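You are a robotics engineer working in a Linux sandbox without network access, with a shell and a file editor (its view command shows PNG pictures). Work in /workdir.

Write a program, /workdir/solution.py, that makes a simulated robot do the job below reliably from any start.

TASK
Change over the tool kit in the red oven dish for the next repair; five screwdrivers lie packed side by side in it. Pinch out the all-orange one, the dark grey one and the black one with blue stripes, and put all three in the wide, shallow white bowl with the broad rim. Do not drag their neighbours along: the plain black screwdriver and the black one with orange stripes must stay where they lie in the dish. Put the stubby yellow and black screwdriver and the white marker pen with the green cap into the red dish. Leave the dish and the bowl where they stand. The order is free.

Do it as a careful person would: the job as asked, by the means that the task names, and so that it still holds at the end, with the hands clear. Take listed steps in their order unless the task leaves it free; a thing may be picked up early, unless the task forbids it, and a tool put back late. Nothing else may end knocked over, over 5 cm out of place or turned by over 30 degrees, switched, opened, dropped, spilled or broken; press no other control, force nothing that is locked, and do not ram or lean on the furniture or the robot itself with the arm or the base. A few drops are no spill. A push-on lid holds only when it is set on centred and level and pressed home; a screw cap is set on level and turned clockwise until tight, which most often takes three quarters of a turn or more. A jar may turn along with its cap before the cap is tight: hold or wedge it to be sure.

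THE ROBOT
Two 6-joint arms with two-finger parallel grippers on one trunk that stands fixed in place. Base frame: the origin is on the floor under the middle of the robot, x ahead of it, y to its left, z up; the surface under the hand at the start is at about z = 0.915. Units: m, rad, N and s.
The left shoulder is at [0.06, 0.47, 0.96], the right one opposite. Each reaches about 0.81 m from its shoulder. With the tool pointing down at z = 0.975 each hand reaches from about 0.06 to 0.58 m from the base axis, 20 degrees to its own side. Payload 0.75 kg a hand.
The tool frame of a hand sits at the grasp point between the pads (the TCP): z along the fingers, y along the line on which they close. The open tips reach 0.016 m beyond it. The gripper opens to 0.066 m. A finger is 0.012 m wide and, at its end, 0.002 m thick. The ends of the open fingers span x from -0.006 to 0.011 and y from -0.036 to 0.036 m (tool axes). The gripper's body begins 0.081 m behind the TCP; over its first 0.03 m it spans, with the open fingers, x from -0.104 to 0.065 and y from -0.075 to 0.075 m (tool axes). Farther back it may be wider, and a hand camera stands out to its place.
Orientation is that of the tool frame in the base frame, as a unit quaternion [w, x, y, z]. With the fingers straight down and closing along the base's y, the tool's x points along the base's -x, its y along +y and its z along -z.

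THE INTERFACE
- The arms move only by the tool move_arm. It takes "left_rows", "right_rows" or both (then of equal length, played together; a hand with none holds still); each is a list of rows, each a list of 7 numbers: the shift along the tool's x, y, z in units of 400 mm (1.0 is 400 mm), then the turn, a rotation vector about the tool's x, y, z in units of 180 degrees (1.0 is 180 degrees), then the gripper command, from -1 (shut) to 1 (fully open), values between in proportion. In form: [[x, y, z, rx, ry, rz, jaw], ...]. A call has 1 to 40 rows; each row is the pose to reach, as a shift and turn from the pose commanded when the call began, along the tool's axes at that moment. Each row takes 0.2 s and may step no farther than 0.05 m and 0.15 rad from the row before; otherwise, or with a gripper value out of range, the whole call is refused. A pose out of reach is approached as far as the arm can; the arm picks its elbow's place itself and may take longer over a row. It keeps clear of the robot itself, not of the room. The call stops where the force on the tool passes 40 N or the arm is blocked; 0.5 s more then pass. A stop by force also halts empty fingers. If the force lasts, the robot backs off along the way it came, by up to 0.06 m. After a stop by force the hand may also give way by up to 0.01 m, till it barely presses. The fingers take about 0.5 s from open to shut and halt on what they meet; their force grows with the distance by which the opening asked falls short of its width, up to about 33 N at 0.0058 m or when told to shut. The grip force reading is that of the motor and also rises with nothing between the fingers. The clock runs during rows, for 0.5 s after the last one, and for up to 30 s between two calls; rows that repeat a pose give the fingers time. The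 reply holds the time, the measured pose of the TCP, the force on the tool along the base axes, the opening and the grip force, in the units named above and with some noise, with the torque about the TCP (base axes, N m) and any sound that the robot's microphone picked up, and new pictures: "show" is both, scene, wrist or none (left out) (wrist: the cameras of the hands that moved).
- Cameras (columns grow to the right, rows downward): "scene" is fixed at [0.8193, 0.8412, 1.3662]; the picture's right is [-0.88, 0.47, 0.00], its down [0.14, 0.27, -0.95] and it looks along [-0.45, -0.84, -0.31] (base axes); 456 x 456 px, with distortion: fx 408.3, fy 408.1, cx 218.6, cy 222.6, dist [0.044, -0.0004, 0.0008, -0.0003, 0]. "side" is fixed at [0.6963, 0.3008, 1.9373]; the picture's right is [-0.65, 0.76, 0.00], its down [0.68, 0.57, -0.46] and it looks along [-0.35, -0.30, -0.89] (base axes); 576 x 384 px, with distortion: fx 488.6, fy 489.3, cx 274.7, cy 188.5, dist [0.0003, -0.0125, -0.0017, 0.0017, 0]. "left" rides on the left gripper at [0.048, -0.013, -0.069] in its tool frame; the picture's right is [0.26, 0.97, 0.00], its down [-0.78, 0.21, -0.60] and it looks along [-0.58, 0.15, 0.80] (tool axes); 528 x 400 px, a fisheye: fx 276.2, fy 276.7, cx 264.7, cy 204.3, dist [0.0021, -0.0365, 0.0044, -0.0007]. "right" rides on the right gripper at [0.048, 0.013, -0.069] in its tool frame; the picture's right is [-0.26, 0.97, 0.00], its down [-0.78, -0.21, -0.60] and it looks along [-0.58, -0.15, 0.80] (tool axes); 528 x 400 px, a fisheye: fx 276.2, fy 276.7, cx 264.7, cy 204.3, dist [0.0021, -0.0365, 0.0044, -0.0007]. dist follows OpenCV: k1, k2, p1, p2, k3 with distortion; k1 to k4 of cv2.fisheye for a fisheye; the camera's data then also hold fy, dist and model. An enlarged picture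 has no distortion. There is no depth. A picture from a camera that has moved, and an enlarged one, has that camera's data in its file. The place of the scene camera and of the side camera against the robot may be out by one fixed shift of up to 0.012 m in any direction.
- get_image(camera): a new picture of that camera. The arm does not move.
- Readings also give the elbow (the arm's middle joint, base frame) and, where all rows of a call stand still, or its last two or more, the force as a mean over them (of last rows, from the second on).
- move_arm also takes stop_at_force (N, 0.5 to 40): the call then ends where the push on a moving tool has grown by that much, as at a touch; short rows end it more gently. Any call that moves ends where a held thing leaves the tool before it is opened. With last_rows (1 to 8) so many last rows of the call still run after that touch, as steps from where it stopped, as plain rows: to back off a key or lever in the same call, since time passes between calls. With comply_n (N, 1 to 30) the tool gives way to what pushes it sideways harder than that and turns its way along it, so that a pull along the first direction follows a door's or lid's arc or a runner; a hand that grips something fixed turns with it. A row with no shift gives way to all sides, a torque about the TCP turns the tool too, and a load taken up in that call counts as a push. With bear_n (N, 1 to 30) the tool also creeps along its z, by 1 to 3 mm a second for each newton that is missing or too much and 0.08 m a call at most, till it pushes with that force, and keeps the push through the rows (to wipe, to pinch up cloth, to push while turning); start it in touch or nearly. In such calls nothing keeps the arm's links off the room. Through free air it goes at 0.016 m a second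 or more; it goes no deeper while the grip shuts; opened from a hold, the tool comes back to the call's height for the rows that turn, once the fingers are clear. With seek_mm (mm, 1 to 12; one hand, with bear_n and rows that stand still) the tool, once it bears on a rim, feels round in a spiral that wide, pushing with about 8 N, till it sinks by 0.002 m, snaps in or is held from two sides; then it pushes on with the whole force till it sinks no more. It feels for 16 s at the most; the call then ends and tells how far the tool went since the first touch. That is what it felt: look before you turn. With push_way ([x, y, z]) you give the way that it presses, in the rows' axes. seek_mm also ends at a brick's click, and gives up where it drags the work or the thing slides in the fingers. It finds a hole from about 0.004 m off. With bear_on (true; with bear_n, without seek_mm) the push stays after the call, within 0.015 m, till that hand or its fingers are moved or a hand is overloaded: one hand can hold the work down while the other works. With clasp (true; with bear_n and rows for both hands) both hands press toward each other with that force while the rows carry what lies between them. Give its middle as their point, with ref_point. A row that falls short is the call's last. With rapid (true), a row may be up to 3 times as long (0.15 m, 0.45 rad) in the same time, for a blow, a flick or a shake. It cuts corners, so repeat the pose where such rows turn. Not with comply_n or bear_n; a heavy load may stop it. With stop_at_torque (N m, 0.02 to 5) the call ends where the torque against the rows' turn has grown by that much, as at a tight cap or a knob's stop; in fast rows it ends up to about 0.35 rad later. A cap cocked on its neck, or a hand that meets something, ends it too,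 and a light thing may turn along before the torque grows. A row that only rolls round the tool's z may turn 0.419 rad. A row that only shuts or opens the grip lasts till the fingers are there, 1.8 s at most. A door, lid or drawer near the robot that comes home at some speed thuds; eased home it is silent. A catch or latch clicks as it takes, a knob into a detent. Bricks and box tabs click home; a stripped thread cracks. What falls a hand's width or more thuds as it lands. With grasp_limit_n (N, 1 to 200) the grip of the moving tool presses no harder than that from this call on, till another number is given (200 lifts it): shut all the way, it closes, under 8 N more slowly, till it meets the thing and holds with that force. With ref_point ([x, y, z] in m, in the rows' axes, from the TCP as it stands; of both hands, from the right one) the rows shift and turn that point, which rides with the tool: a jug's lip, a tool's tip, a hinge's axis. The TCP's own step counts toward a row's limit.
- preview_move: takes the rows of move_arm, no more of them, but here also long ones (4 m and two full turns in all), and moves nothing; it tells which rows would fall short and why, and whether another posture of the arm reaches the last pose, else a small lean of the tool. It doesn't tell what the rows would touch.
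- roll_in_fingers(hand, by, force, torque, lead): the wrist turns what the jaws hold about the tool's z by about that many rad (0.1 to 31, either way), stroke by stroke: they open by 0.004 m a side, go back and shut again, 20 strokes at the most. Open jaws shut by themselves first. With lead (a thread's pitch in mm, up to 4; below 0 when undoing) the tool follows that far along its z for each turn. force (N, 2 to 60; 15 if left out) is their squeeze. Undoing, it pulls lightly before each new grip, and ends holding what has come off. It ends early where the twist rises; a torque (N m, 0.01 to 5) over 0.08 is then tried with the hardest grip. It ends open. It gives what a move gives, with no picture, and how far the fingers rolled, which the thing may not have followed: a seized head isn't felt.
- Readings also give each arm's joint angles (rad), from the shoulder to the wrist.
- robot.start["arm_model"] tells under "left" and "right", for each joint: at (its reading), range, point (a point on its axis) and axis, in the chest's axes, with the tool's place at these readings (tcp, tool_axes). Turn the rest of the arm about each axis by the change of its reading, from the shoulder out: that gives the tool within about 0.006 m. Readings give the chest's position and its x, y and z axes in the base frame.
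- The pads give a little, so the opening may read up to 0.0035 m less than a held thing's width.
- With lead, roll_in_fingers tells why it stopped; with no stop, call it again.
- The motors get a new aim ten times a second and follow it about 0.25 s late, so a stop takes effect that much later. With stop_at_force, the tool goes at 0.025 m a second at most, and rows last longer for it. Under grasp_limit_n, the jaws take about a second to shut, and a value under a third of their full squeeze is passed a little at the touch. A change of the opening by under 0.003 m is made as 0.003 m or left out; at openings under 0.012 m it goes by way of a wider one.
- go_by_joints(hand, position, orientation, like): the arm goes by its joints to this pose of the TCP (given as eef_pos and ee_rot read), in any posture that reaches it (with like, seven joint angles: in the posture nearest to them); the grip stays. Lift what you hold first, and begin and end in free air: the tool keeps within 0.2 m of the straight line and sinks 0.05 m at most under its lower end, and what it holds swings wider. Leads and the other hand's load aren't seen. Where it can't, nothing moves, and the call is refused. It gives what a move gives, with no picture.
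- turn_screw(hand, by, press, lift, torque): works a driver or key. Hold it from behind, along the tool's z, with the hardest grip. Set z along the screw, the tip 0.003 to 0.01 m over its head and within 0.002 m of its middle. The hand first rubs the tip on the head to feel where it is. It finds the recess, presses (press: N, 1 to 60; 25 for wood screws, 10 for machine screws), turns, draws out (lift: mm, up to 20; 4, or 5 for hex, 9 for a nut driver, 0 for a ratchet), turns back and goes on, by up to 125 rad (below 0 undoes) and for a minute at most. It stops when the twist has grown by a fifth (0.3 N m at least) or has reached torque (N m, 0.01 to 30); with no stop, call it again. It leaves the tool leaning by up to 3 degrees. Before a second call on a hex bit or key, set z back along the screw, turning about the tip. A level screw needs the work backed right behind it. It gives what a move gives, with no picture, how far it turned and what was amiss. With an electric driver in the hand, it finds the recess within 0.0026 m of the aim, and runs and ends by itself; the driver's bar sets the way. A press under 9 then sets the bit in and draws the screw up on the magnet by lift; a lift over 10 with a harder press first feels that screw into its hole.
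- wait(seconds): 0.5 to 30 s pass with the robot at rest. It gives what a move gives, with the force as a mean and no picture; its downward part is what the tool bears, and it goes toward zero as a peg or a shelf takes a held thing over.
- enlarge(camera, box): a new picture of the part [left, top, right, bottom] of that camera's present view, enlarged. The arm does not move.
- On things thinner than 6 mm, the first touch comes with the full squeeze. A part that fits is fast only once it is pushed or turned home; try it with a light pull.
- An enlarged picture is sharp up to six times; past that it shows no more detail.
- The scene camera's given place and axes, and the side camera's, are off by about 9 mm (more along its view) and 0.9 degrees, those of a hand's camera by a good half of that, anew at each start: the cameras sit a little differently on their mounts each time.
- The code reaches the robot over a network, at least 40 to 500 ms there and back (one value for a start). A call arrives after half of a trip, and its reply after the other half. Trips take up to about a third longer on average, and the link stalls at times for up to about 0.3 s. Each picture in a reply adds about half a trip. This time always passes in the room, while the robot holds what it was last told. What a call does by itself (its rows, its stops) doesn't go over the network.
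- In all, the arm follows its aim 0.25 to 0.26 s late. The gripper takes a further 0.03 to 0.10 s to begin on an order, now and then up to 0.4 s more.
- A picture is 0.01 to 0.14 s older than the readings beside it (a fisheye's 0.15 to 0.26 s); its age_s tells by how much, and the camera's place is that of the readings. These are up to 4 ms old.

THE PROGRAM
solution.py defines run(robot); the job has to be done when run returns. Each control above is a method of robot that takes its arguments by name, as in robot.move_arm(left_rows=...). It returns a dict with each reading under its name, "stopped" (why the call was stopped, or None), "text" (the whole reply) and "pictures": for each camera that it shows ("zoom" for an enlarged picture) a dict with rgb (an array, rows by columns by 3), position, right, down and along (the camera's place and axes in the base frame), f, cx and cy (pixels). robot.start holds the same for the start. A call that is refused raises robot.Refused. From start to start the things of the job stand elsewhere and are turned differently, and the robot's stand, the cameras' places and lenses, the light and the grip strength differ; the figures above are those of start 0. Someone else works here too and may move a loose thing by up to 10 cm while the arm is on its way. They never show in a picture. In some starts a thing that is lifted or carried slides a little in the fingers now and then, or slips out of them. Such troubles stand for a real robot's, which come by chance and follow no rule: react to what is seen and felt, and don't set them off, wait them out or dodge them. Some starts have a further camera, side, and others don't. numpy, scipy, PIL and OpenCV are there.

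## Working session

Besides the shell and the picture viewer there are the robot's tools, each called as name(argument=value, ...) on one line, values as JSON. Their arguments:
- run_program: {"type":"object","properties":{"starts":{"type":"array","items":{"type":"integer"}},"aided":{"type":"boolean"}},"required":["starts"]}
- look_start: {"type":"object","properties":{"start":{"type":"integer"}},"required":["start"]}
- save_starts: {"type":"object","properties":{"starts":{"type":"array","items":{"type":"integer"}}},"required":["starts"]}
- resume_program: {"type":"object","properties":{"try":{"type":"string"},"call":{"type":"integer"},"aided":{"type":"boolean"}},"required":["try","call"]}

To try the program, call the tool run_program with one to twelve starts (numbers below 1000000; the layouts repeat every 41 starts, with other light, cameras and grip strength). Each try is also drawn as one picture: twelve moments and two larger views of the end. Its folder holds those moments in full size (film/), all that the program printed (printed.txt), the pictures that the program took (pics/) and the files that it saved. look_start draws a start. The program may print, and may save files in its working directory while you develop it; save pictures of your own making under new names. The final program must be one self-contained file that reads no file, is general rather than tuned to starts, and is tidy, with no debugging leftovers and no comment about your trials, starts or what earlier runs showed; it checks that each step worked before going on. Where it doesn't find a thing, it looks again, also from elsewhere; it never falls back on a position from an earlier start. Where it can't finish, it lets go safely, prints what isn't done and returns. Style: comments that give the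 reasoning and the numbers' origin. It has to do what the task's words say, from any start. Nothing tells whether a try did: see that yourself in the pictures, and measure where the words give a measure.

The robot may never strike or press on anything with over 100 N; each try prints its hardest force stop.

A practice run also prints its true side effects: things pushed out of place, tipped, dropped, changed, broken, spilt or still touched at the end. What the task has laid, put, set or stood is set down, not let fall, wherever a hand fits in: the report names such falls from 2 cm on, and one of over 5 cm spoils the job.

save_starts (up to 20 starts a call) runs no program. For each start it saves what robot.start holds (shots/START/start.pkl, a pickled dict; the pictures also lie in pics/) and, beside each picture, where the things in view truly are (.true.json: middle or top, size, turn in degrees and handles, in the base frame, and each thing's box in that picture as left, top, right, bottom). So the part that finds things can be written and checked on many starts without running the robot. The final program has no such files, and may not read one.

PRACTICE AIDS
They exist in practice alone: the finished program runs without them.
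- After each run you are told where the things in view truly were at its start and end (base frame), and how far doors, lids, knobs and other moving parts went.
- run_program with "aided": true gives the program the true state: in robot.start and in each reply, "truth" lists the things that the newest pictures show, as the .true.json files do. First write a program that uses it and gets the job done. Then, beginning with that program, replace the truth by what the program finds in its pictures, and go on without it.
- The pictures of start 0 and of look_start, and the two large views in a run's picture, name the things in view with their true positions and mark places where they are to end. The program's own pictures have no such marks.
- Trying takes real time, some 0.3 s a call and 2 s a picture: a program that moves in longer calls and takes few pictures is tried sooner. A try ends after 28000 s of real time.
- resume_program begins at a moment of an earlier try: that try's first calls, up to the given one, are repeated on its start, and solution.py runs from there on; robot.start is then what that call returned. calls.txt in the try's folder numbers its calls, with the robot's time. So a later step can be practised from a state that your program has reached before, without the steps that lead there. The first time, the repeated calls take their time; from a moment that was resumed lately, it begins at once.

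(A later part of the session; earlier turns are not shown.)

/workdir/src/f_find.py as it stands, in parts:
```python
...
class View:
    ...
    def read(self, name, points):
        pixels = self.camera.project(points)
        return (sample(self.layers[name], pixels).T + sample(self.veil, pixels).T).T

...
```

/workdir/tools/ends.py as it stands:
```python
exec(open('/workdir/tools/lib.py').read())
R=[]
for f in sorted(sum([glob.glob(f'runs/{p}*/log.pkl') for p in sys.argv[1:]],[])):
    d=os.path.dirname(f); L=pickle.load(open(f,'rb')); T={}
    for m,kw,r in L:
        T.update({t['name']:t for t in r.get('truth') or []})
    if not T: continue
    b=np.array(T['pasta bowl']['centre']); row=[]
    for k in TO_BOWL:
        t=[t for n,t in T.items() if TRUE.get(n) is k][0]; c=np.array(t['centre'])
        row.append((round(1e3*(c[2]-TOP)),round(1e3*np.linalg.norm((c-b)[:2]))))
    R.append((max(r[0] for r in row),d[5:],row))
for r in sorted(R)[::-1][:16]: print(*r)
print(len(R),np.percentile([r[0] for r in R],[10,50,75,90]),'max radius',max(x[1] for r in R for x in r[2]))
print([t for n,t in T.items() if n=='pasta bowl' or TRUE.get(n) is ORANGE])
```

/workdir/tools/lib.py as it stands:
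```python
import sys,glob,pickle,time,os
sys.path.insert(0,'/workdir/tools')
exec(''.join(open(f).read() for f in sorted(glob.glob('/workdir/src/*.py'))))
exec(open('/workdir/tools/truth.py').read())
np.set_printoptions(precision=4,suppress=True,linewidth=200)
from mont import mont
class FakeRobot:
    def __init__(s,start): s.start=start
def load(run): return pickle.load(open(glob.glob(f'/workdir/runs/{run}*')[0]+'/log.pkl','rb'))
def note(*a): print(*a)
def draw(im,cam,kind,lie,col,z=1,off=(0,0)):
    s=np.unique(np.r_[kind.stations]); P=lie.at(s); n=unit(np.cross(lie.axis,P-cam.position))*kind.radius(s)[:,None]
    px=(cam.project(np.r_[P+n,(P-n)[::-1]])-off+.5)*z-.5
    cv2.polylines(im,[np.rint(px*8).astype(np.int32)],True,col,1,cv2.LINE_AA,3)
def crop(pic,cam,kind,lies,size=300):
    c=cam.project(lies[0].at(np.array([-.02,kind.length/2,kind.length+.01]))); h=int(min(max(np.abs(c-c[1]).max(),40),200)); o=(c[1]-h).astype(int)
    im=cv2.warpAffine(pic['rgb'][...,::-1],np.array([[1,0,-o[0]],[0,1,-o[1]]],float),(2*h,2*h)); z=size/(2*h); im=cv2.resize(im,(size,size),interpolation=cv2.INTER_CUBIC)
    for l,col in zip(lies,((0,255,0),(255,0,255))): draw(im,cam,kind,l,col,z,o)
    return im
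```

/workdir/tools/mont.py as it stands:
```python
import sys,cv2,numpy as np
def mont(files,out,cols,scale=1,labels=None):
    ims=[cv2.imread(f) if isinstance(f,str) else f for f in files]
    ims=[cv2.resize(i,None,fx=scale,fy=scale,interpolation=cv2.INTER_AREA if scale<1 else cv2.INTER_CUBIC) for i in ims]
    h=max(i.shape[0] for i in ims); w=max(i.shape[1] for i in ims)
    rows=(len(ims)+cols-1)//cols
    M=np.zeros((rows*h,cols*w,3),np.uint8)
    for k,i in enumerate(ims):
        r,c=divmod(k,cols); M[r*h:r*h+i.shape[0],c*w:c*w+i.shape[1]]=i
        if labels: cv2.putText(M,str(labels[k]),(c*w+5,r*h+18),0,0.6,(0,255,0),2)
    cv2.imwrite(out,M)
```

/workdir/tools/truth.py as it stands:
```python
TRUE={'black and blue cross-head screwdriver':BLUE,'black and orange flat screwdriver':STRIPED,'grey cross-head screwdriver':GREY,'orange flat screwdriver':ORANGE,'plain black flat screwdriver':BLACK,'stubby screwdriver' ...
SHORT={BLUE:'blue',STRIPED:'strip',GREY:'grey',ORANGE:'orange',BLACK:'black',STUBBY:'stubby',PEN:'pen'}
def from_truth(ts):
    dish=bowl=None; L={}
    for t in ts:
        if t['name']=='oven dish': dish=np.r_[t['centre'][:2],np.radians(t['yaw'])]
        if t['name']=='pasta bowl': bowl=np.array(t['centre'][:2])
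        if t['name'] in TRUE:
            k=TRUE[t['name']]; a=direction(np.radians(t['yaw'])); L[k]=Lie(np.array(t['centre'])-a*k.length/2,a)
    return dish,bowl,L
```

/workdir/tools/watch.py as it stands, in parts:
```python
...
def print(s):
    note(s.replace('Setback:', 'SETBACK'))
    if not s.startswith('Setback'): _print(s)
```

run_program(starts=[298,300,305,313,314,319,287,306,316,317], aided=true)

```text
start 298: the program ran to its end; ended at 278 s after 136 calls; force stops 0; side effects: none; picture: runs/024_start298/film.png
truly, at the start (base frame, m): grey cross-head screwdriver middle [0.432, -0.07, 0.936], turned -90.0 degrees; pasta bowl middle [0.67, -0.08, 0.937], turned -90.0 degrees; black and blue cross-head screwdriver middle [0.5, -0.08, 0.937], turned -90.0 degrees; orange flat screwdriver middle [0.397, -0.065, 0.935], turned -90.0 degrees; stubby screwdriver middle [0.635, -0.269, 0.931], turned 7.0 degrees; oven dish middle [0.43, -0.08, 0.945], turned -90.0 degrees; marker pen middle [0.325, 0.181, 0.924], turned -50.0 degrees; plain black flat screwdriver middle [0.362, -0.07, 0.936], turned -90.0 degrees; black and orange flat screwdriver middle [0.466, -0.078, 0.935], turned -90.0 degrees; long cross-head screwdriver middle [0.578, 0.563, 0.928], turned -87.0 degrees; probe thermometer middle [0.625, 0.555, 0.923], turned -90.0 degrees
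truly, at the end (base frame, m): grey cross-head screwdriver middle [0.627, -0.102, 0.952], turned -122.0 degrees; pasta bowl middle [0.67, -0.08, 0.937], turned -90.0 degrees; black and blue cross-head screwdriver middle [0.642, -0.134, 0.955], turned -121.0 degrees; orange flat screwdriver middle [0.685, -0.129, 0.951], turned -117.0 degrees; stubby screwdriver middle [0.4, -0.121, 0.935], turned 75.0 degrees; oven dish middle [0.43, -0.08, 0.945], turned -90.0 degrees; marker pen middle [0.419, -0.029, 0.931], turned 105.0 degrees; long cross-head screwdriver middle [0.578, 0.563, 0.928], turned -87.0 degrees
truly, parts that move: centre right drawer slides from 0 (shut) to 420 (open) mm: 0 at the start, 0 to 0 on the way, 0 at the end; multimeter dial turns from -60 (shut) to 60 (open) degrees: -60 at the start, -60 to -60 on the way, -60 at the end; centre left drawer slides from 0 (shut) to 420 (open) mm: 0 at the start, 0 to 0 on the way, 0 at the end

start 300: the program ran to its end; ended at 275 s after 139 calls; force stops 0; side effects: none; picture: runs/024_start300/film.png
truly, at the start (base frame, m): grey cross-head screwdriver middle [0.432, -0.07, 0.936], turned -90.0 degrees; pasta bowl middle [0.67, -0.08, 0.937], turned -90.0 degrees; black and blue cross-head screwdriver middle [0.5, -0.08, 0.937], turned -90.0 degrees; orange flat screwdriver middle [0.397, -0.065, 0.935], turned -90.0 degrees; stubby screwdriver middle [0.679, -0.233, 0.931], turned -11.0 degrees; oven dish middle [0.43, -0.08, 0.945], turned -90.0 degrees; marker pen middle [0.476, 0.297, 0.924], turned 101.0 degrees; plain black flat screwdriver middle [0.362, -0.07, 0.936], turned -90.0 degrees; black and orange flat screwdriver middle [0.466, -0.078, 0.935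], turned -90.0 degrees; multimeter dial middle [0.629, 0.22, 0.95], turned to -60.0 degrees (shut -60.0, open 60.0)
truly, at the end (base frame, m): grey cross-head screwdriver middle [0.632, -0.101, 0.951], turned -130.0 degrees; pasta bowl middle [0.669, -0.082, 0.937], turned -92.0 degrees; black and blue cross-head screwdriver middle [0.648, -0.129, 0.954], turned -130.0 degrees; orange flat screwdriver middle [0.613, -0.081, 0.954], turned -131.0 degrees; stubby screwdriver middle [0.417, -0.118, 0.935], turned 88.0 degrees; oven dish middle [0.43, -0.08, 0.945], turned -90.0 degrees; marker pen middle [0.427, -0.028, 0.93], turned -75.0 degrees; long cross-head screwdriver middle [0.578, 0.563, 0.928], turned -87.0 degrees
truly, parts that move: multimeter dial turns from -60 (shut) to 60 (open) degrees: -60 at the start, -60 to -60 on the way, -60 at the end; centre right drawer slides from 0 (shut) to 420 (open) mm: 0 at the start, 0 to 0 on the way, 0 at the end

start 305: the program ran to its end; ended at 276 s after 139 calls; force stops 0; side effects: none; picture: runs/024_start305/film.png
truly, at the start (base frame, m): grey cross-head screwdriver middle [0.432, -0.07, 0.936], turned -90.0 degrees; pasta bowl middle [0.67, -0.08, 0.937], turned -90.0 degrees; black and blue cross-head screwdriver middle [0.5, -0.08, 0.937], turned -90.0 degrees; orange flat screwdriver middle [0.397, -0.065, 0.935], turned -90.0 degrees; stubby screwdriver middle [0.662, -0.228, 0.931], turned -7.0 degrees; oven dish middle [0.43, -0.08, 0.945], turned -90.0 degrees; marker pen middle [0.411, 0.3, 0.924], turned -83.0 degrees; plain black flat screwdriver middle [0.362, -0.07, 0.936], turned -90.0 degrees; black and orange flat screwdriver middle [0.466, -0.078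, 0.935], turned -90.0 degrees; long cross-head screwdriver middle [0.578, 0.563, 0.928], turned -87.0 degrees; probe thermometer middle [0.625, 0.555, 0.923], turned -90.0 degrees
truly, at the end (base frame, m): grey cross-head screwdriver middle [0.613, -0.099, 0.957], turned 167.0 degrees; pasta bowl middle [0.669, -0.079, 0.937], turned -88.0 degrees; black and blue cross-head screwdriver middle [0.611, -0.066, 0.959], turned 166.0 degrees; orange flat screwdriver middle [0.636, -0.042, 0.95], turned 167.0 degrees; stubby screwdriver middle [0.409, -0.121, 0.935], turned 104.0 degrees; oven dish middle [0.43, -0.08, 0.945], turned -90.0 degrees; marker pen middle [0.429, -0.031, 0.93], turned -75.0 degrees; long cross-head screwdriver middle [0.578, 0.563, 0.928], turned -87.0 degrees
truly, parts that move: centre right drawer slides from 0 (shut) to 420 (open) mm: 0 at the start, 0 to 0 on the way, 0 at the end; multimeter dial turns from -60 (shut) to 60 (open) degrees: -60 at the start, -60 to -60 on the way, -60 at the end; centre left drawer slides from 0 (shut) to 420 (open) mm: 0 at the start, 0 to 0 on the way, 0 at the end

start 313: the program ran to its end; ended at 271 s after 143 calls; force stops 0; side effects: none; picture: runs/024_start313/film.png
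truly, at the start (base frame, m): grey cross-head screwdriver middle [0.382, 0.08, 0.936], turned -90.0 degrees; pasta bowl middle [0.685, 0.071, 0.937], turned 4.0 degrees; black and blue cross-head screwdriver middle [0.45, 0.07, 0.937], turned -90.0 degrees; orange flat screwdriver middle [0.347, 0.085, 0.935], turned -90.0 degrees; stubby screwdriver middle [0.615, -0.138, 0.931], turned 144.0 degrees; oven dish middle [0.38, 0.07, 0.945], turned -90.0 degrees; marker pen middle [0.393, 0.405, 0.924], turned 165.0 degrees; plain black flat screwdriver middle [0.312, 0.08, 0.936], turned -90.0 degrees; black and orange flat screwdriver middle [0.416, 0.072, 0.935], turned -90.0 degrees; beach towel middle [0.393, -0.698, 0.878], its own corners [[0.208, -0.113, 0.871], [0.209, -1.04, 0.552], [0.548, -1.206, 0.836], [0.865, -0.353, 0.918]], 70% lying open; multimeter dial middle [0.579, 0.37, 0.95], turned to -60.0 degrees (shut -60.0, open 60.0); red probe middle [0.589, 0.295, 0.921], turned -180.0 degrees; multimeter middle [0.6, 0.37, 0.93], turned -90.0 degrees
truly, at the end (base frame, m): grey cross-head screwdriver middle [0.637, 0.083, 0.952], turned 176.0 degrees; pasta bowl middle [0.681, 0.069, 0.937], turned -1.0 degrees; black and blue cross-head screwdriver middle [0.627, 0.052, 0.954], turned 177.0 degrees; orange flat screwdriver middle [0.656, 0.108, 0.953], turned 175.0 degrees; stubby screwdriver middle [0.372, 0.009, 0.935], turned -87.0 degrees; oven dish middle [0.38, 0.07, 0.945], turned -90.0 degrees; marker pen middle [0.367, 0.118, 0.93], turned 60.0 degrees; multimeter dial middle [0.579, 0.37, 0.95], turned to -60.0 degrees (shut -60.0, open 60.0); plain black flat screwdriver middle [0.316, 0.082, 0.934], turned -93.0 degrees; multimeter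 middle [0.6, 0.37, 0.93], turned -90.0 degrees; black probe middle [0.589, 0.445, 0.921], turned 180.0 degrees; black and orange flat screwdriver middle [0.422, 0.073, 0.933], turned -91.0 degrees; beach towel middle [0.393, -0.698, 0.878], its own corners [[0.208, -0.113, 0.871], [0.209, -1.04, 0.552], [0.548, -1.206, 0.836], [0.865, -0.353, 0.918]], 70% lying open; red probe middle [0.589, 0.295, 0.921], turned -180.0 degrees; centre left drawer middle [0.437, 0.332, 0.752], slid to 0.0 (shut 0.0, open 0.42)
truly, parts that move: multimeter dial turns from -60 (shut) to 60 (open) degrees: -60 at the start, -60 to -60 on the way, -60 at the end; centre left drawer slides from 0 (shut) to 420 (open) mm: 0 at the start, 0 to 0 on the way, 0 at the end

start 314: the program ran to its end; ended at 281 s after 128 calls; force stops 0; side effects: none; picture: runs/024_start314/film.png
truly, at the start (base frame, m): grey cross-head screwdriver middle [0.432, -0.07, 0.936], turned -90.0 degrees; pasta bowl middle [0.69, -0.085, 0.937], turned -91.0 degrees; black and blue cross-head screwdriver middle [0.5, -0.08, 0.937], turned -90.0 degrees; orange flat screwdriver middle [0.397, -0.065, 0.935], turned -90.0 degrees; stubby screwdriver middle [0.621, -0.29, 0.931], turned -86.0 degrees; oven dish middle [0.43, -0.08, 0.945], turned -90.0 degrees; marker pen middle [0.471, 0.19, 0.924], turned -169.0 degrees; plain black flat screwdriver middle [0.362, -0.07, 0.936], turned -90.0 degrees; black and orange flat screwdriver middle [0.466, -0.078, 0.935], turned -90.0 degrees; multimeter dial middle [0.629, 0.22, 0.95], turned to -60.0 degrees (shut -60.0, open 60.0)
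truly, at the end (base frame, m): grey cross-head screwdriver middle [0.648, -0.094, 0.951], turned 168.0 degrees; pasta bowl middle [0.69, -0.085, 0.937], turned -91.0 degrees; black and blue cross-head screwdriver middle [0.644, -0.061, 0.954], turned 167.0 degrees; orange flat screwdriver middle [0.657, -0.121, 0.955], turned 171.0 degrees; stubby screwdriver middle [0.415, -0.117, 0.935], turned 105.0 degrees; oven dish middle [0.43, -0.08, 0.945], turned -90.0 degrees; marker pen middle [0.419, -0.029, 0.93], turned 105.0 degrees; long cross-head screwdriver middle [0.578, 0.563, 0.928], turned -87.0 degrees
truly, parts that move: multimeter dial turns from -60 (shut) to 60 (open) degrees: -60 at the start, -60 to -60 on the way, -60 at the end; centre right drawer slides from 0 (shut) to 420 (open) mm: 0 at the start, 0 to 0 on the way, 0 at the end; centre left drawer slides from 0 (shut) to 420 (open) mm: 0 at the start, 0 to 0 on the way, 0 at the end

start 319: the program ran to its end; ended at 300 s after 140 calls; force stops 0; side effects: none; picture: runs/024_start319/film.png
truly, at the start (base frame, m): grey cross-head screwdriver middle [0.382, -0.12, 0.936], turned -90.0 degrees; pasta bowl middle [0.73, -0.143, 0.937], turned -84.0 degrees; black and blue cross-head screwdriver middle [0.45, -0.13, 0.937], turned -90.0 degrees; orange flat screwdriver middle [0.347, -0.115, 0.935], turned -90.0 degrees; stubby screwdriver middle [0.701, -0.315, 0.931], turned -28.0 degrees; oven dish middle [0.38, -0.13, 0.945], turned -90.0 degrees; marker pen middle [0.404, 0.236, 0.924], turned -63.0 degrees; plain black flat screwdriver middle [0.312, -0.12, 0.936], turned -90.0 degrees; black and orange flat screwdriver middle [0.416, -0.128, 0.935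], turned -90.0 degrees; long cross-head screwdriver middle [0.528, 0.513, 0.928], turned -87.0 degrees; probe thermometer middle [0.575, 0.505, 0.923], turned -90.0 degrees; teaspoon middle [0.56, 0.72, 0.922], turned -2.0 degrees; black probe middle [0.589, 0.245, 0.921], turned 180.0 degrees
truly, at the end (base frame, m): grey cross-head screwdriver middle [0.68, -0.17, 0.953], turned 175.0 degrees; pasta bowl middle [0.73, -0.143, 0.937], turned -82.0 degrees; black and blue cross-head screwdriver middle [0.669, -0.139, 0.955], turned 176.0 degrees; orange flat screwdriver middle [0.691, -0.108, 0.95], turned 177.0 degrees; stubby screwdriver middle [0.346, -0.168, 0.935], turned 106.0 degrees; oven dish middle [0.38, -0.13, 0.945], turned -90.0 degrees; marker pen middle [0.365, -0.082, 0.931], turned -90.0 degrees; long cross-head screwdriver middle [0.528, 0.513, 0.928], turned -87.0 degrees; probe thermometer middle [0.575, 0.505, 0.923], turned -90.0 degrees; plain black flat screwdriver middle [0.304, -0.12, 0.934], turned -90.0 degrees; black probe middle [0.589, 0.245, 0.921], turned 180.0 degrees; black and orange flat screwdriver middle [0.407, -0.128, 0.933], turned -90.0 degrees; multimeter dial middle [0.579, 0.17, 0.95], turned to -60.0 degrees (shut -60.0, open 60.0)
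truly, parts that move: multimeter dial turns from -60 (shut) to 60 (open) degrees: -60 at the start, -60 to -60 on the way, -60 at the end

start 287: the program ran to its end; ended at 277 s after 133 calls; force stops 0; side effects: orange flat screwdriver was let fall 2 cm into its place; picture: runs/024_start287/film.png
truly, at the start (base frame, m): grey cross-head screwdriver middle [0.432, -0.07, 0.936], turned -90.0 degrees; pasta bowl middle [0.67, -0.08, 0.937], turned -90.0 degrees; black and blue cross-head screwdriver middle [0.5, -0.08, 0.937], turned -90.0 degrees; orange flat screwdriver middle [0.397, -0.065, 0.935], turned -90.0 degrees; stubby screwdriver middle [0.589, -0.304, 0.931], turned 156.0 degrees; oven dish middle [0.43, -0.08, 0.945], turned -90.0 degrees; marker pen middle [0.357, 0.218, 0.924], turned 66.0 degrees; plain black flat screwdriver middle [0.362, -0.07, 0.936], turned -90.0 degrees; black and orange flat screwdriver middle [0.466, -0.078, 0.935], turned -90.0 degrees; long cross-head screwdriver middle [0.578, 0.563, 0.928], turned -87.0 degrees; probe thermometer middle [0.625, 0.555, 0.923], turned -90.0 degrees
truly, at the end (base frame, m): grey cross-head screwdriver middle [0.629, -0.106, 0.952], turned -118.0 degrees; pasta bowl middle [0.67, -0.08, 0.937], turned -90.0 degrees; black and blue cross-head screwdriver middle [0.651, -0.127, 0.954], turned -118.0 degrees; orange flat screwdriver middle [0.683, -0.127, 0.95], turned -119.0 degrees; stubby screwdriver middle [0.426, -0.141, 0.935], turned -74.0 degrees; oven dish middle [0.43, -0.08, 0.945], turned -90.0 degrees; marker pen middle [0.43, -0.03, 0.93], turned -75.0 degrees; long cross-head screwdriver middle [0.578, 0.563, 0.928], turned -87.0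 degrees
truly, parts that move: centre right drawer slides from 0 (shut) to 420 (open) mm: 0 at the start, 0 to 0 on the way, 0 at the end; multimeter dial turns from -60 (shut) to 60 (open) degrees: -60 at the start, -60 to -60 on the way, -60 at the end; centre left drawer slides from 0 (shut) to 420 (open) mm: 0 at the start, 0 to 0 on the way, 0 at the end

start 306: the program ran to its end; ended at 250 s after 125 calls; force stops 0; side effects: none; picture: runs/024_start306/film.png
truly, at the start (base frame, m): grey cross-head screwdriver middle [0.432, -0.07, 0.936], turned -90.0 degrees; pasta bowl middle [0.67, -0.08, 0.937], turned -90.0 degrees; black and blue cross-head screwdriver middle [0.5, -0.08, 0.937], turned -90.0 degrees; orange flat screwdriver middle [0.397, -0.065, 0.935], turned -90.0 degrees; stubby screwdriver middle [0.628, -0.323, 0.931], turned -132.0 degrees; oven dish middle [0.43, -0.08, 0.945], turned -90.0 degrees; marker pen middle [0.324, 0.241, 0.924], turned -173.0 degrees; plain black flat screwdriver middle [0.362, -0.07, 0.936], turned -90.0 degrees; black and orange flat screwdriver middle [0.466, -0.078, 0.935], turned -90.0 degrees; multimeter dial middle [0.629, 0.22, 0.95], turned to -60.0 degrees (shut -60.0, open 60.0); red probe middle [0.639, 0.145, 0.921], turned -180.0 degrees
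truly, at the end (base frame, m): grey cross-head screwdriver middle [0.628, -0.117, 0.953], turned -107.0 degrees; pasta bowl middle [0.67, -0.08, 0.937], turned -90.0 degrees; black and blue cross-head screwdriver middle [0.657, -0.128, 0.953], turned -106.0 degrees; orange flat screwdriver middle [0.69, -0.12, 0.949], turned -106.0 degrees; stubby screwdriver middle [0.424, -0.138, 0.935], turned 86.0 degrees; oven dish middle [0.43, -0.08, 0.945], turned -90.0 degrees; marker pen middle [0.431, -0.036, 0.93], turned -75.0 degrees; long cross-head screwdriver middle [0.578, 0.563, 0.928], turned -87.0 degrees
truly, parts that move: multimeter dial turns from -60 (shut) to 60 (open) degrees: -60 at the start, -60 to -60 on the way, -60 at the end; centre right drawer slides from 0 (shut) to 420 (open) mm: 0 at the start, 0 to 0 on the way, 0 at the end; centre left drawer slides from 0 (shut) to 420 (open) mm: 0 at the start, 0 to 0 on the way, 0 at the end

start 316: the program ran to its end; ended at 285 s after 131 calls; force stops 0; side effects: none; picture: runs/024_start316/film.png
truly, at the start (base frame, m): grey cross-head screwdriver middle [0.432, -0.12, 0.936], turned -90.0 degrees; pasta bowl middle [0.677, -0.143, 0.937], turned -177.0 degrees; black and blue cross-head screwdriver middle [0.5, -0.13, 0.937], turned -90.0 degrees; orange flat screwdriver middle [0.397, -0.115, 0.935], turned -90.0 degrees; stubby screwdriver middle [0.669, -0.317, 0.931], turned -44.0 degrees; oven dish middle [0.43, -0.13, 0.945], turned -90.0 degrees; marker pen middle [0.351, 0.18, 0.924], turned 167.0 degrees; plain black flat screwdriver middle [0.362, -0.12, 0.936], turned -90.0 degrees; black and orange flat screwdriver middle [0.466, -0.128, 0.935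], turned -90.0 degrees; long cross-head screwdriver middle [0.578, 0.513, 0.928], turned -87.0 degrees; probe thermometer middle [0.625, 0.505, 0.923], turned -90.0 degrees
truly, at the end (base frame, m): grey cross-head screwdriver middle [0.632, -0.166, 0.952], turned 176.0 degrees; pasta bowl middle [0.677, -0.143, 0.937], turned -176.0 degrees; black and blue cross-head screwdriver middle [0.621, -0.134, 0.958], turned 176.0 degrees; orange flat screwdriver middle [0.648, -0.103, 0.951], turned 173.0 degrees; stubby screwdriver middle [0.425, -0.17, 0.935], turned 90.0 degrees; oven dish middle [0.43, -0.13, 0.945], turned -90.0 degrees; marker pen middle [0.418, -0.073, 0.93], turned -104.0 degrees; long cross-head screwdriver middle [0.578, 0.513, 0.928], turned -87.0 degrees; plain black flat screwdriver middle [0.369, -0.12, 0.934], turned -90.0 degrees; probe thermometer middle [0.625, 0.505, 0.923], turned -90.0 degrees
truly, parts that move: centre right drawer slides from 0 (shut) to 420 (open) mm: 0 at the start, 0 to 0 on the way, 0 at the end; multimeter dial turns from -60 (shut) to 60 (open) degrees: -60 at the start, -60 to -60 on the way, -60 at the end; centre left drawer slides from 0 (shut) to 420 (open) mm: 0 at the start, 0 to 0 on the way, 0 at the end

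start 317: the program ran to its end; ended at 253 s after 128 calls; force stops 0; side effects: none; picture: runs/024_start317/film.png
truly, at the start (base frame, m): grey cross-head screwdriver middle [0.382, 0.08, 0.936], turned -90.0 degrees; pasta bowl middle [0.653, 0.051, 0.937], turned 93.0 degrees; black and blue cross-head screwdriver middle [0.45, 0.07, 0.937], turned -90.0 degrees; orange flat screwdriver middle [0.347, 0.085, 0.935], turned -90.0 degrees; stubby screwdriver middle [0.576, -0.163, 0.931], turned -8.0 degrees; oven dish middle [0.38, 0.07, 0.945], turned -90.0 degrees; marker pen middle [0.288, 0.35, 0.924], turned 41.0 degrees; plain black flat screwdriver middle [0.312, 0.08, 0.936], turned -90.0 degrees; black and orange flat screwdriver middle [0.416, 0.072, 0.935], turned -90.0 degrees; beach towel middle [0.393, -0.698, 0.878], its own corners [[0.208, -0.113, 0.871], [0.209, -1.04, 0.552], [0.548, -1.206, 0.836], [0.865, -0.353, 0.918]], 70% lying open; multimeter dial middle [0.579, 0.37, 0.95], turned to -60.0 degrees (shut -60.0, open 60.0); red probe middle [0.589, 0.295, 0.921], turned -180.0 degrees; multimeter middle [0.6, 0.37, 0.93], turned -90.0 degrees
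truly, at the end (base frame, m): grey cross-head screwdriver middle [0.611, 0.07, 0.951], turned -178.0 degrees; pasta bowl middle [0.653, 0.051, 0.937], turned 94.0 degrees; black and blue cross-head screwdriver middle [0.603, 0.039, 0.954], turned -178.0 degrees; orange flat screwdriver middle [0.685, 0.102, 0.96], turned 120.0 degrees; stubby screwdriver middle [0.335, 0.038, 0.935], turned 90.0 degrees; oven dish middle [0.38, 0.07, 0.945], turned -90.0 degrees; marker pen middle [0.37, 0.118, 0.93], turned 105.0 degrees; multimeter dial middle [0.579, 0.37, 0.95], turned to -60.0 degrees (shut -60.0, open 60.0); plain black flat screwdriver middle [0.305, 0.08, 0.934], turned -90.0 degrees; multimeter middle [0.6, 0.37, 0.93], turned -90.0 degrees; black probe middle [0.589, 0.445, 0.921], turned 180.0 degrees; black and orange flat screwdriver middle [0.42, 0.072, 0.933], turned -93.0 degrees; beach towel middle [0.393, -0.698, 0.878], its own corners [[0.208, -0.113, 0.871], [0.209, -1.04, 0.552], [0.548, -1.206, 0.836], [0.865, -0.353, 0.918]], 70% lying open; red probe middle [0.589, 0.295, 0.921], turned -180.0 degrees
truly, parts that move: multimeter dial turns from -60 (shut) to 60 (open) degrees: -60 at the start, -60 to -60 on the way, -60 at the end; centre left drawer slides from 0 (shut) to 420 (open) mm: 0 at the start, 0 to 0 on the way, 0 at the end
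```

```bash
cd /workdir && cat > tools/falls.py <<'E'
exec(open('/workdir/tools/lib.py').read())
import re
R=[]
for f in sorted(sum([glob.glob(f'runs/{p}*/log.pkl') for p in sys.argv[1:]],[])):
    d=os.path.dirname(f); L=pickle.load(open(f,'rb')); N=open(d+'/notes.txt').read().split('\n')
    for j,l in enumerate(N):
        if '== plan' in l: name,side=l.split()[3:5]; pl=l
        if 'at release' in l:
            i=int(l.split()[0]); z=[]
            for k in range(i,i+9):
                t=[t for t in L[k][2].get('truth') or [] if SHORT.get(TRUE.get(t['name']))==name]
                if t: z.append((k,t[0]['centre'][2],t[0]['foot_top_z'][0]))
            if len(z)>1 and z[0][0]==i: R.append((round(1e3*(z[0][1]-z[-1][1])),round(1e3*(z[0][2]-z[-1][2])),d[5:],i,name,[round(1e3*x[1]) for x in z[:3]],re.findall(r'\[[^\]]*\]',l)[0],re.findall(r'\[[^\]]*\]',pl)[0],'g',pl.split()[5][:4],'r',[m for m in N[:j] if ' release ' in m and 'at' not in m][-1].split()[2][:4]))
for r in sorted(R)[::-1][:14]: print(*r)
for n in ('blue','grey','orange','stubby','pen'): print(n,np.percentile([r[0] for r in R if r[4]==n],[50,75,90,100]))
E
python tools/falls.py 019 020 021 022 023 024; python tools/falls.py 024 | tail -5; python tools/rep.py 024; python tools/ends.py 024 | head -4
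```

```text
48 14 019_start228 154 pen [979, 966, 931] [-1.5 -0.7 -1.1] [ 0.77 -0.    0.64] g 10.5 r 17.0
27 39 024_start306 66 orange [976, 949, 949] [ 0.9 -0.3  3. ] [-0.94  0.   -0.34] g 1.45 r 23.9
26 39 024_start319 68 orange [976, 950, 950] [-0.1  1.4  2.4] [-0.91  0.   -0.42] g 8.84 r 27.2
25 40 024_start287 73 orange [975, 950, 950] [0.8 1.  5.7] [-0.91  0.   -0.42] g 8.84 r 20.5
25 30 024_start298 67 orange [976, 951, 951] [-0.5 -1.3  0.8] [-0.94  0.   -0.34] g 2.92 r 28.2
24 35 024_start305 79 orange [974, 950, 950] [-0.5  0.7  0.5] [-0.94  0.   -0.34] g 1.45 r 33.1
23 37 019_start210 67 orange [972, 949, 949] [ 0.7 -0.1 -2.2] [-0.94  0.   -0.34] g 6.49 r 25.5
22 28 019_start206 68 orange [971, 949, 949] [ 1.  -0.4 -0.1] [-0.94  0.   -0.34] g 8.63 r 19.8
21 40 024_start314 47 grey [972, 951, 951] [ 1.5 -0.4  3. ] [-0.94  0.   -0.34] g 1.42 r 17.6
21 35 024_start300 77 orange [975, 966, 971] [1.6 0.5 2.6] [-0.94  0.   -0.34] g 1.42 r 23.3
21 31 020_start223 57 grey [974, 953, 953] [-0.9  3.5  2.9] [-0.97  0.   -0.26] g 5.26 r 26.1
20 37 019_start210 20 blue [974, 954, 954] [1.7 0.8 6.8] [-0.97  0.   -0.26] g 7.08 r 14.7
20 35 022_start26 42 grey [972, 952, 952] [ 1.2 -1.7  1.9] [-0.97  0.   -0.26] g 6.79 r 22.0
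20 34 021_start236 69 orange [977, 969, 957] [ 3.2 -1.   5.5] [-0.94  0.   -0.34] g 2.92 r 21.8
blue [11.5  13.75 16.7  20.  ]
grey [13. 16. 18. 21.]
orange [13.5 18.  22.7 27. ]
stubby [ 4.   6.   7.8 12. ]
pen [ 4.  5.  9. 48.]
blue [15.  15.  16.2 18. ]
grey [15.   16.75 19.2  21.  ]
orange [22.5 25.  26.1 27. ]
stubby [3.5 5.5 7.1 8. ]
pen [2.   2.75 6.2  8.  ]
024_start287 134 looks 29 <blue r6> 25:inhand 1.145 [6.2 0. -2.5] <grey r1> <orange r9> 73:r[1 1 6] <stubby r1> <pen l2>
024_start298 137 looks 30 <blue r5> <grey r1> <orange r3> <stubby r8> <pen l2> 102:!marker pen is not seen where it was. <pen l2>
024_start300 140 looks 30 <blue r4> 31:r[-2 -1 -8] 32:bowl[-1 -2 0 -2] <grey r1> <orange r1> <stubby r14> <pen l2>
024_start305 140 looks 28 <blue r5> <grey r3> 56:r[0 -1 -5] <orange r1> <stubby r9> <pen l2>
024_start306 126 looks 25 <blue r6> <grey r1> <orange r1> <stubby r1> <pen l2>
024_start313 144 looks 31 <blue l10> <grey l10> 57:r[-2 0 -7] 58:bowl[-2 -2 0 -4] 59:bowl[-2 0 0 -1] <orange l8> <stubby r11> <pen l1>
024_start314 129 looks 25 <blue r5> <grey r1> <orange r1> <stubby r6> <pen l2>
024_start316 132 looks 29 <blue r4> 19:inhand -48.1 [-64.3 0. 69. ] <grey r1> <orange r1> <stubby r10> <pen l1>
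024_start317 129 looks 28 <blue l11> <grey l7> 47:r[1 0 5] <orange l6> <stubby r2> 93:HELD[2 1 9] 96:r[0 1 7] <pen l1>
024_start319 141 looks 31 <blue r4> <grey r1> <orange r9> <stubby r7> <pen l2> 104:!marker pen is not seen where it was. <pen l2>
45 024_start317 [(39, 51), (36, 46), (45, 60)]
44 024_start305 [(44, 59), (42, 59), (35, 50)]
43 024_start316 [(43, 57), (37, 51), (36, 49)]
40 024_start319 [(40, 61), (38, 57), (35, 52)]
```

```bash
cd /workdir && ls && wc -l src/*.py && cat tools/build.sh && ls runs | tail -12
```

```text
__pycache__
keep
pics
runs
shots
solution.py
src
start0
tools
view
  143 src/a_head.py
  142 src/b_view.py
  225 src/d_arm.py
  305 src/e_plan.py
  369 src/f_find.py
  302 src/g_scene.py
  306 src/h_job.py
 1792 total
#!/bin/sh
# build.sh [extra dev files...] : src/*.py (+ extras) -> solution.py
cd /workdir && cat src/*.py "$@" | python -c "
import sys; open('solution.py','w').write(sys.stdin.read().rstrip()+'\n')"
python -m py_compile solution.py && wc -l solution.py
023_start250
023_start251
024_start287
024_start298
024_start300
024_start305
024_start306
024_start313
024_start314
024_start316
024_start317
024_start319
```

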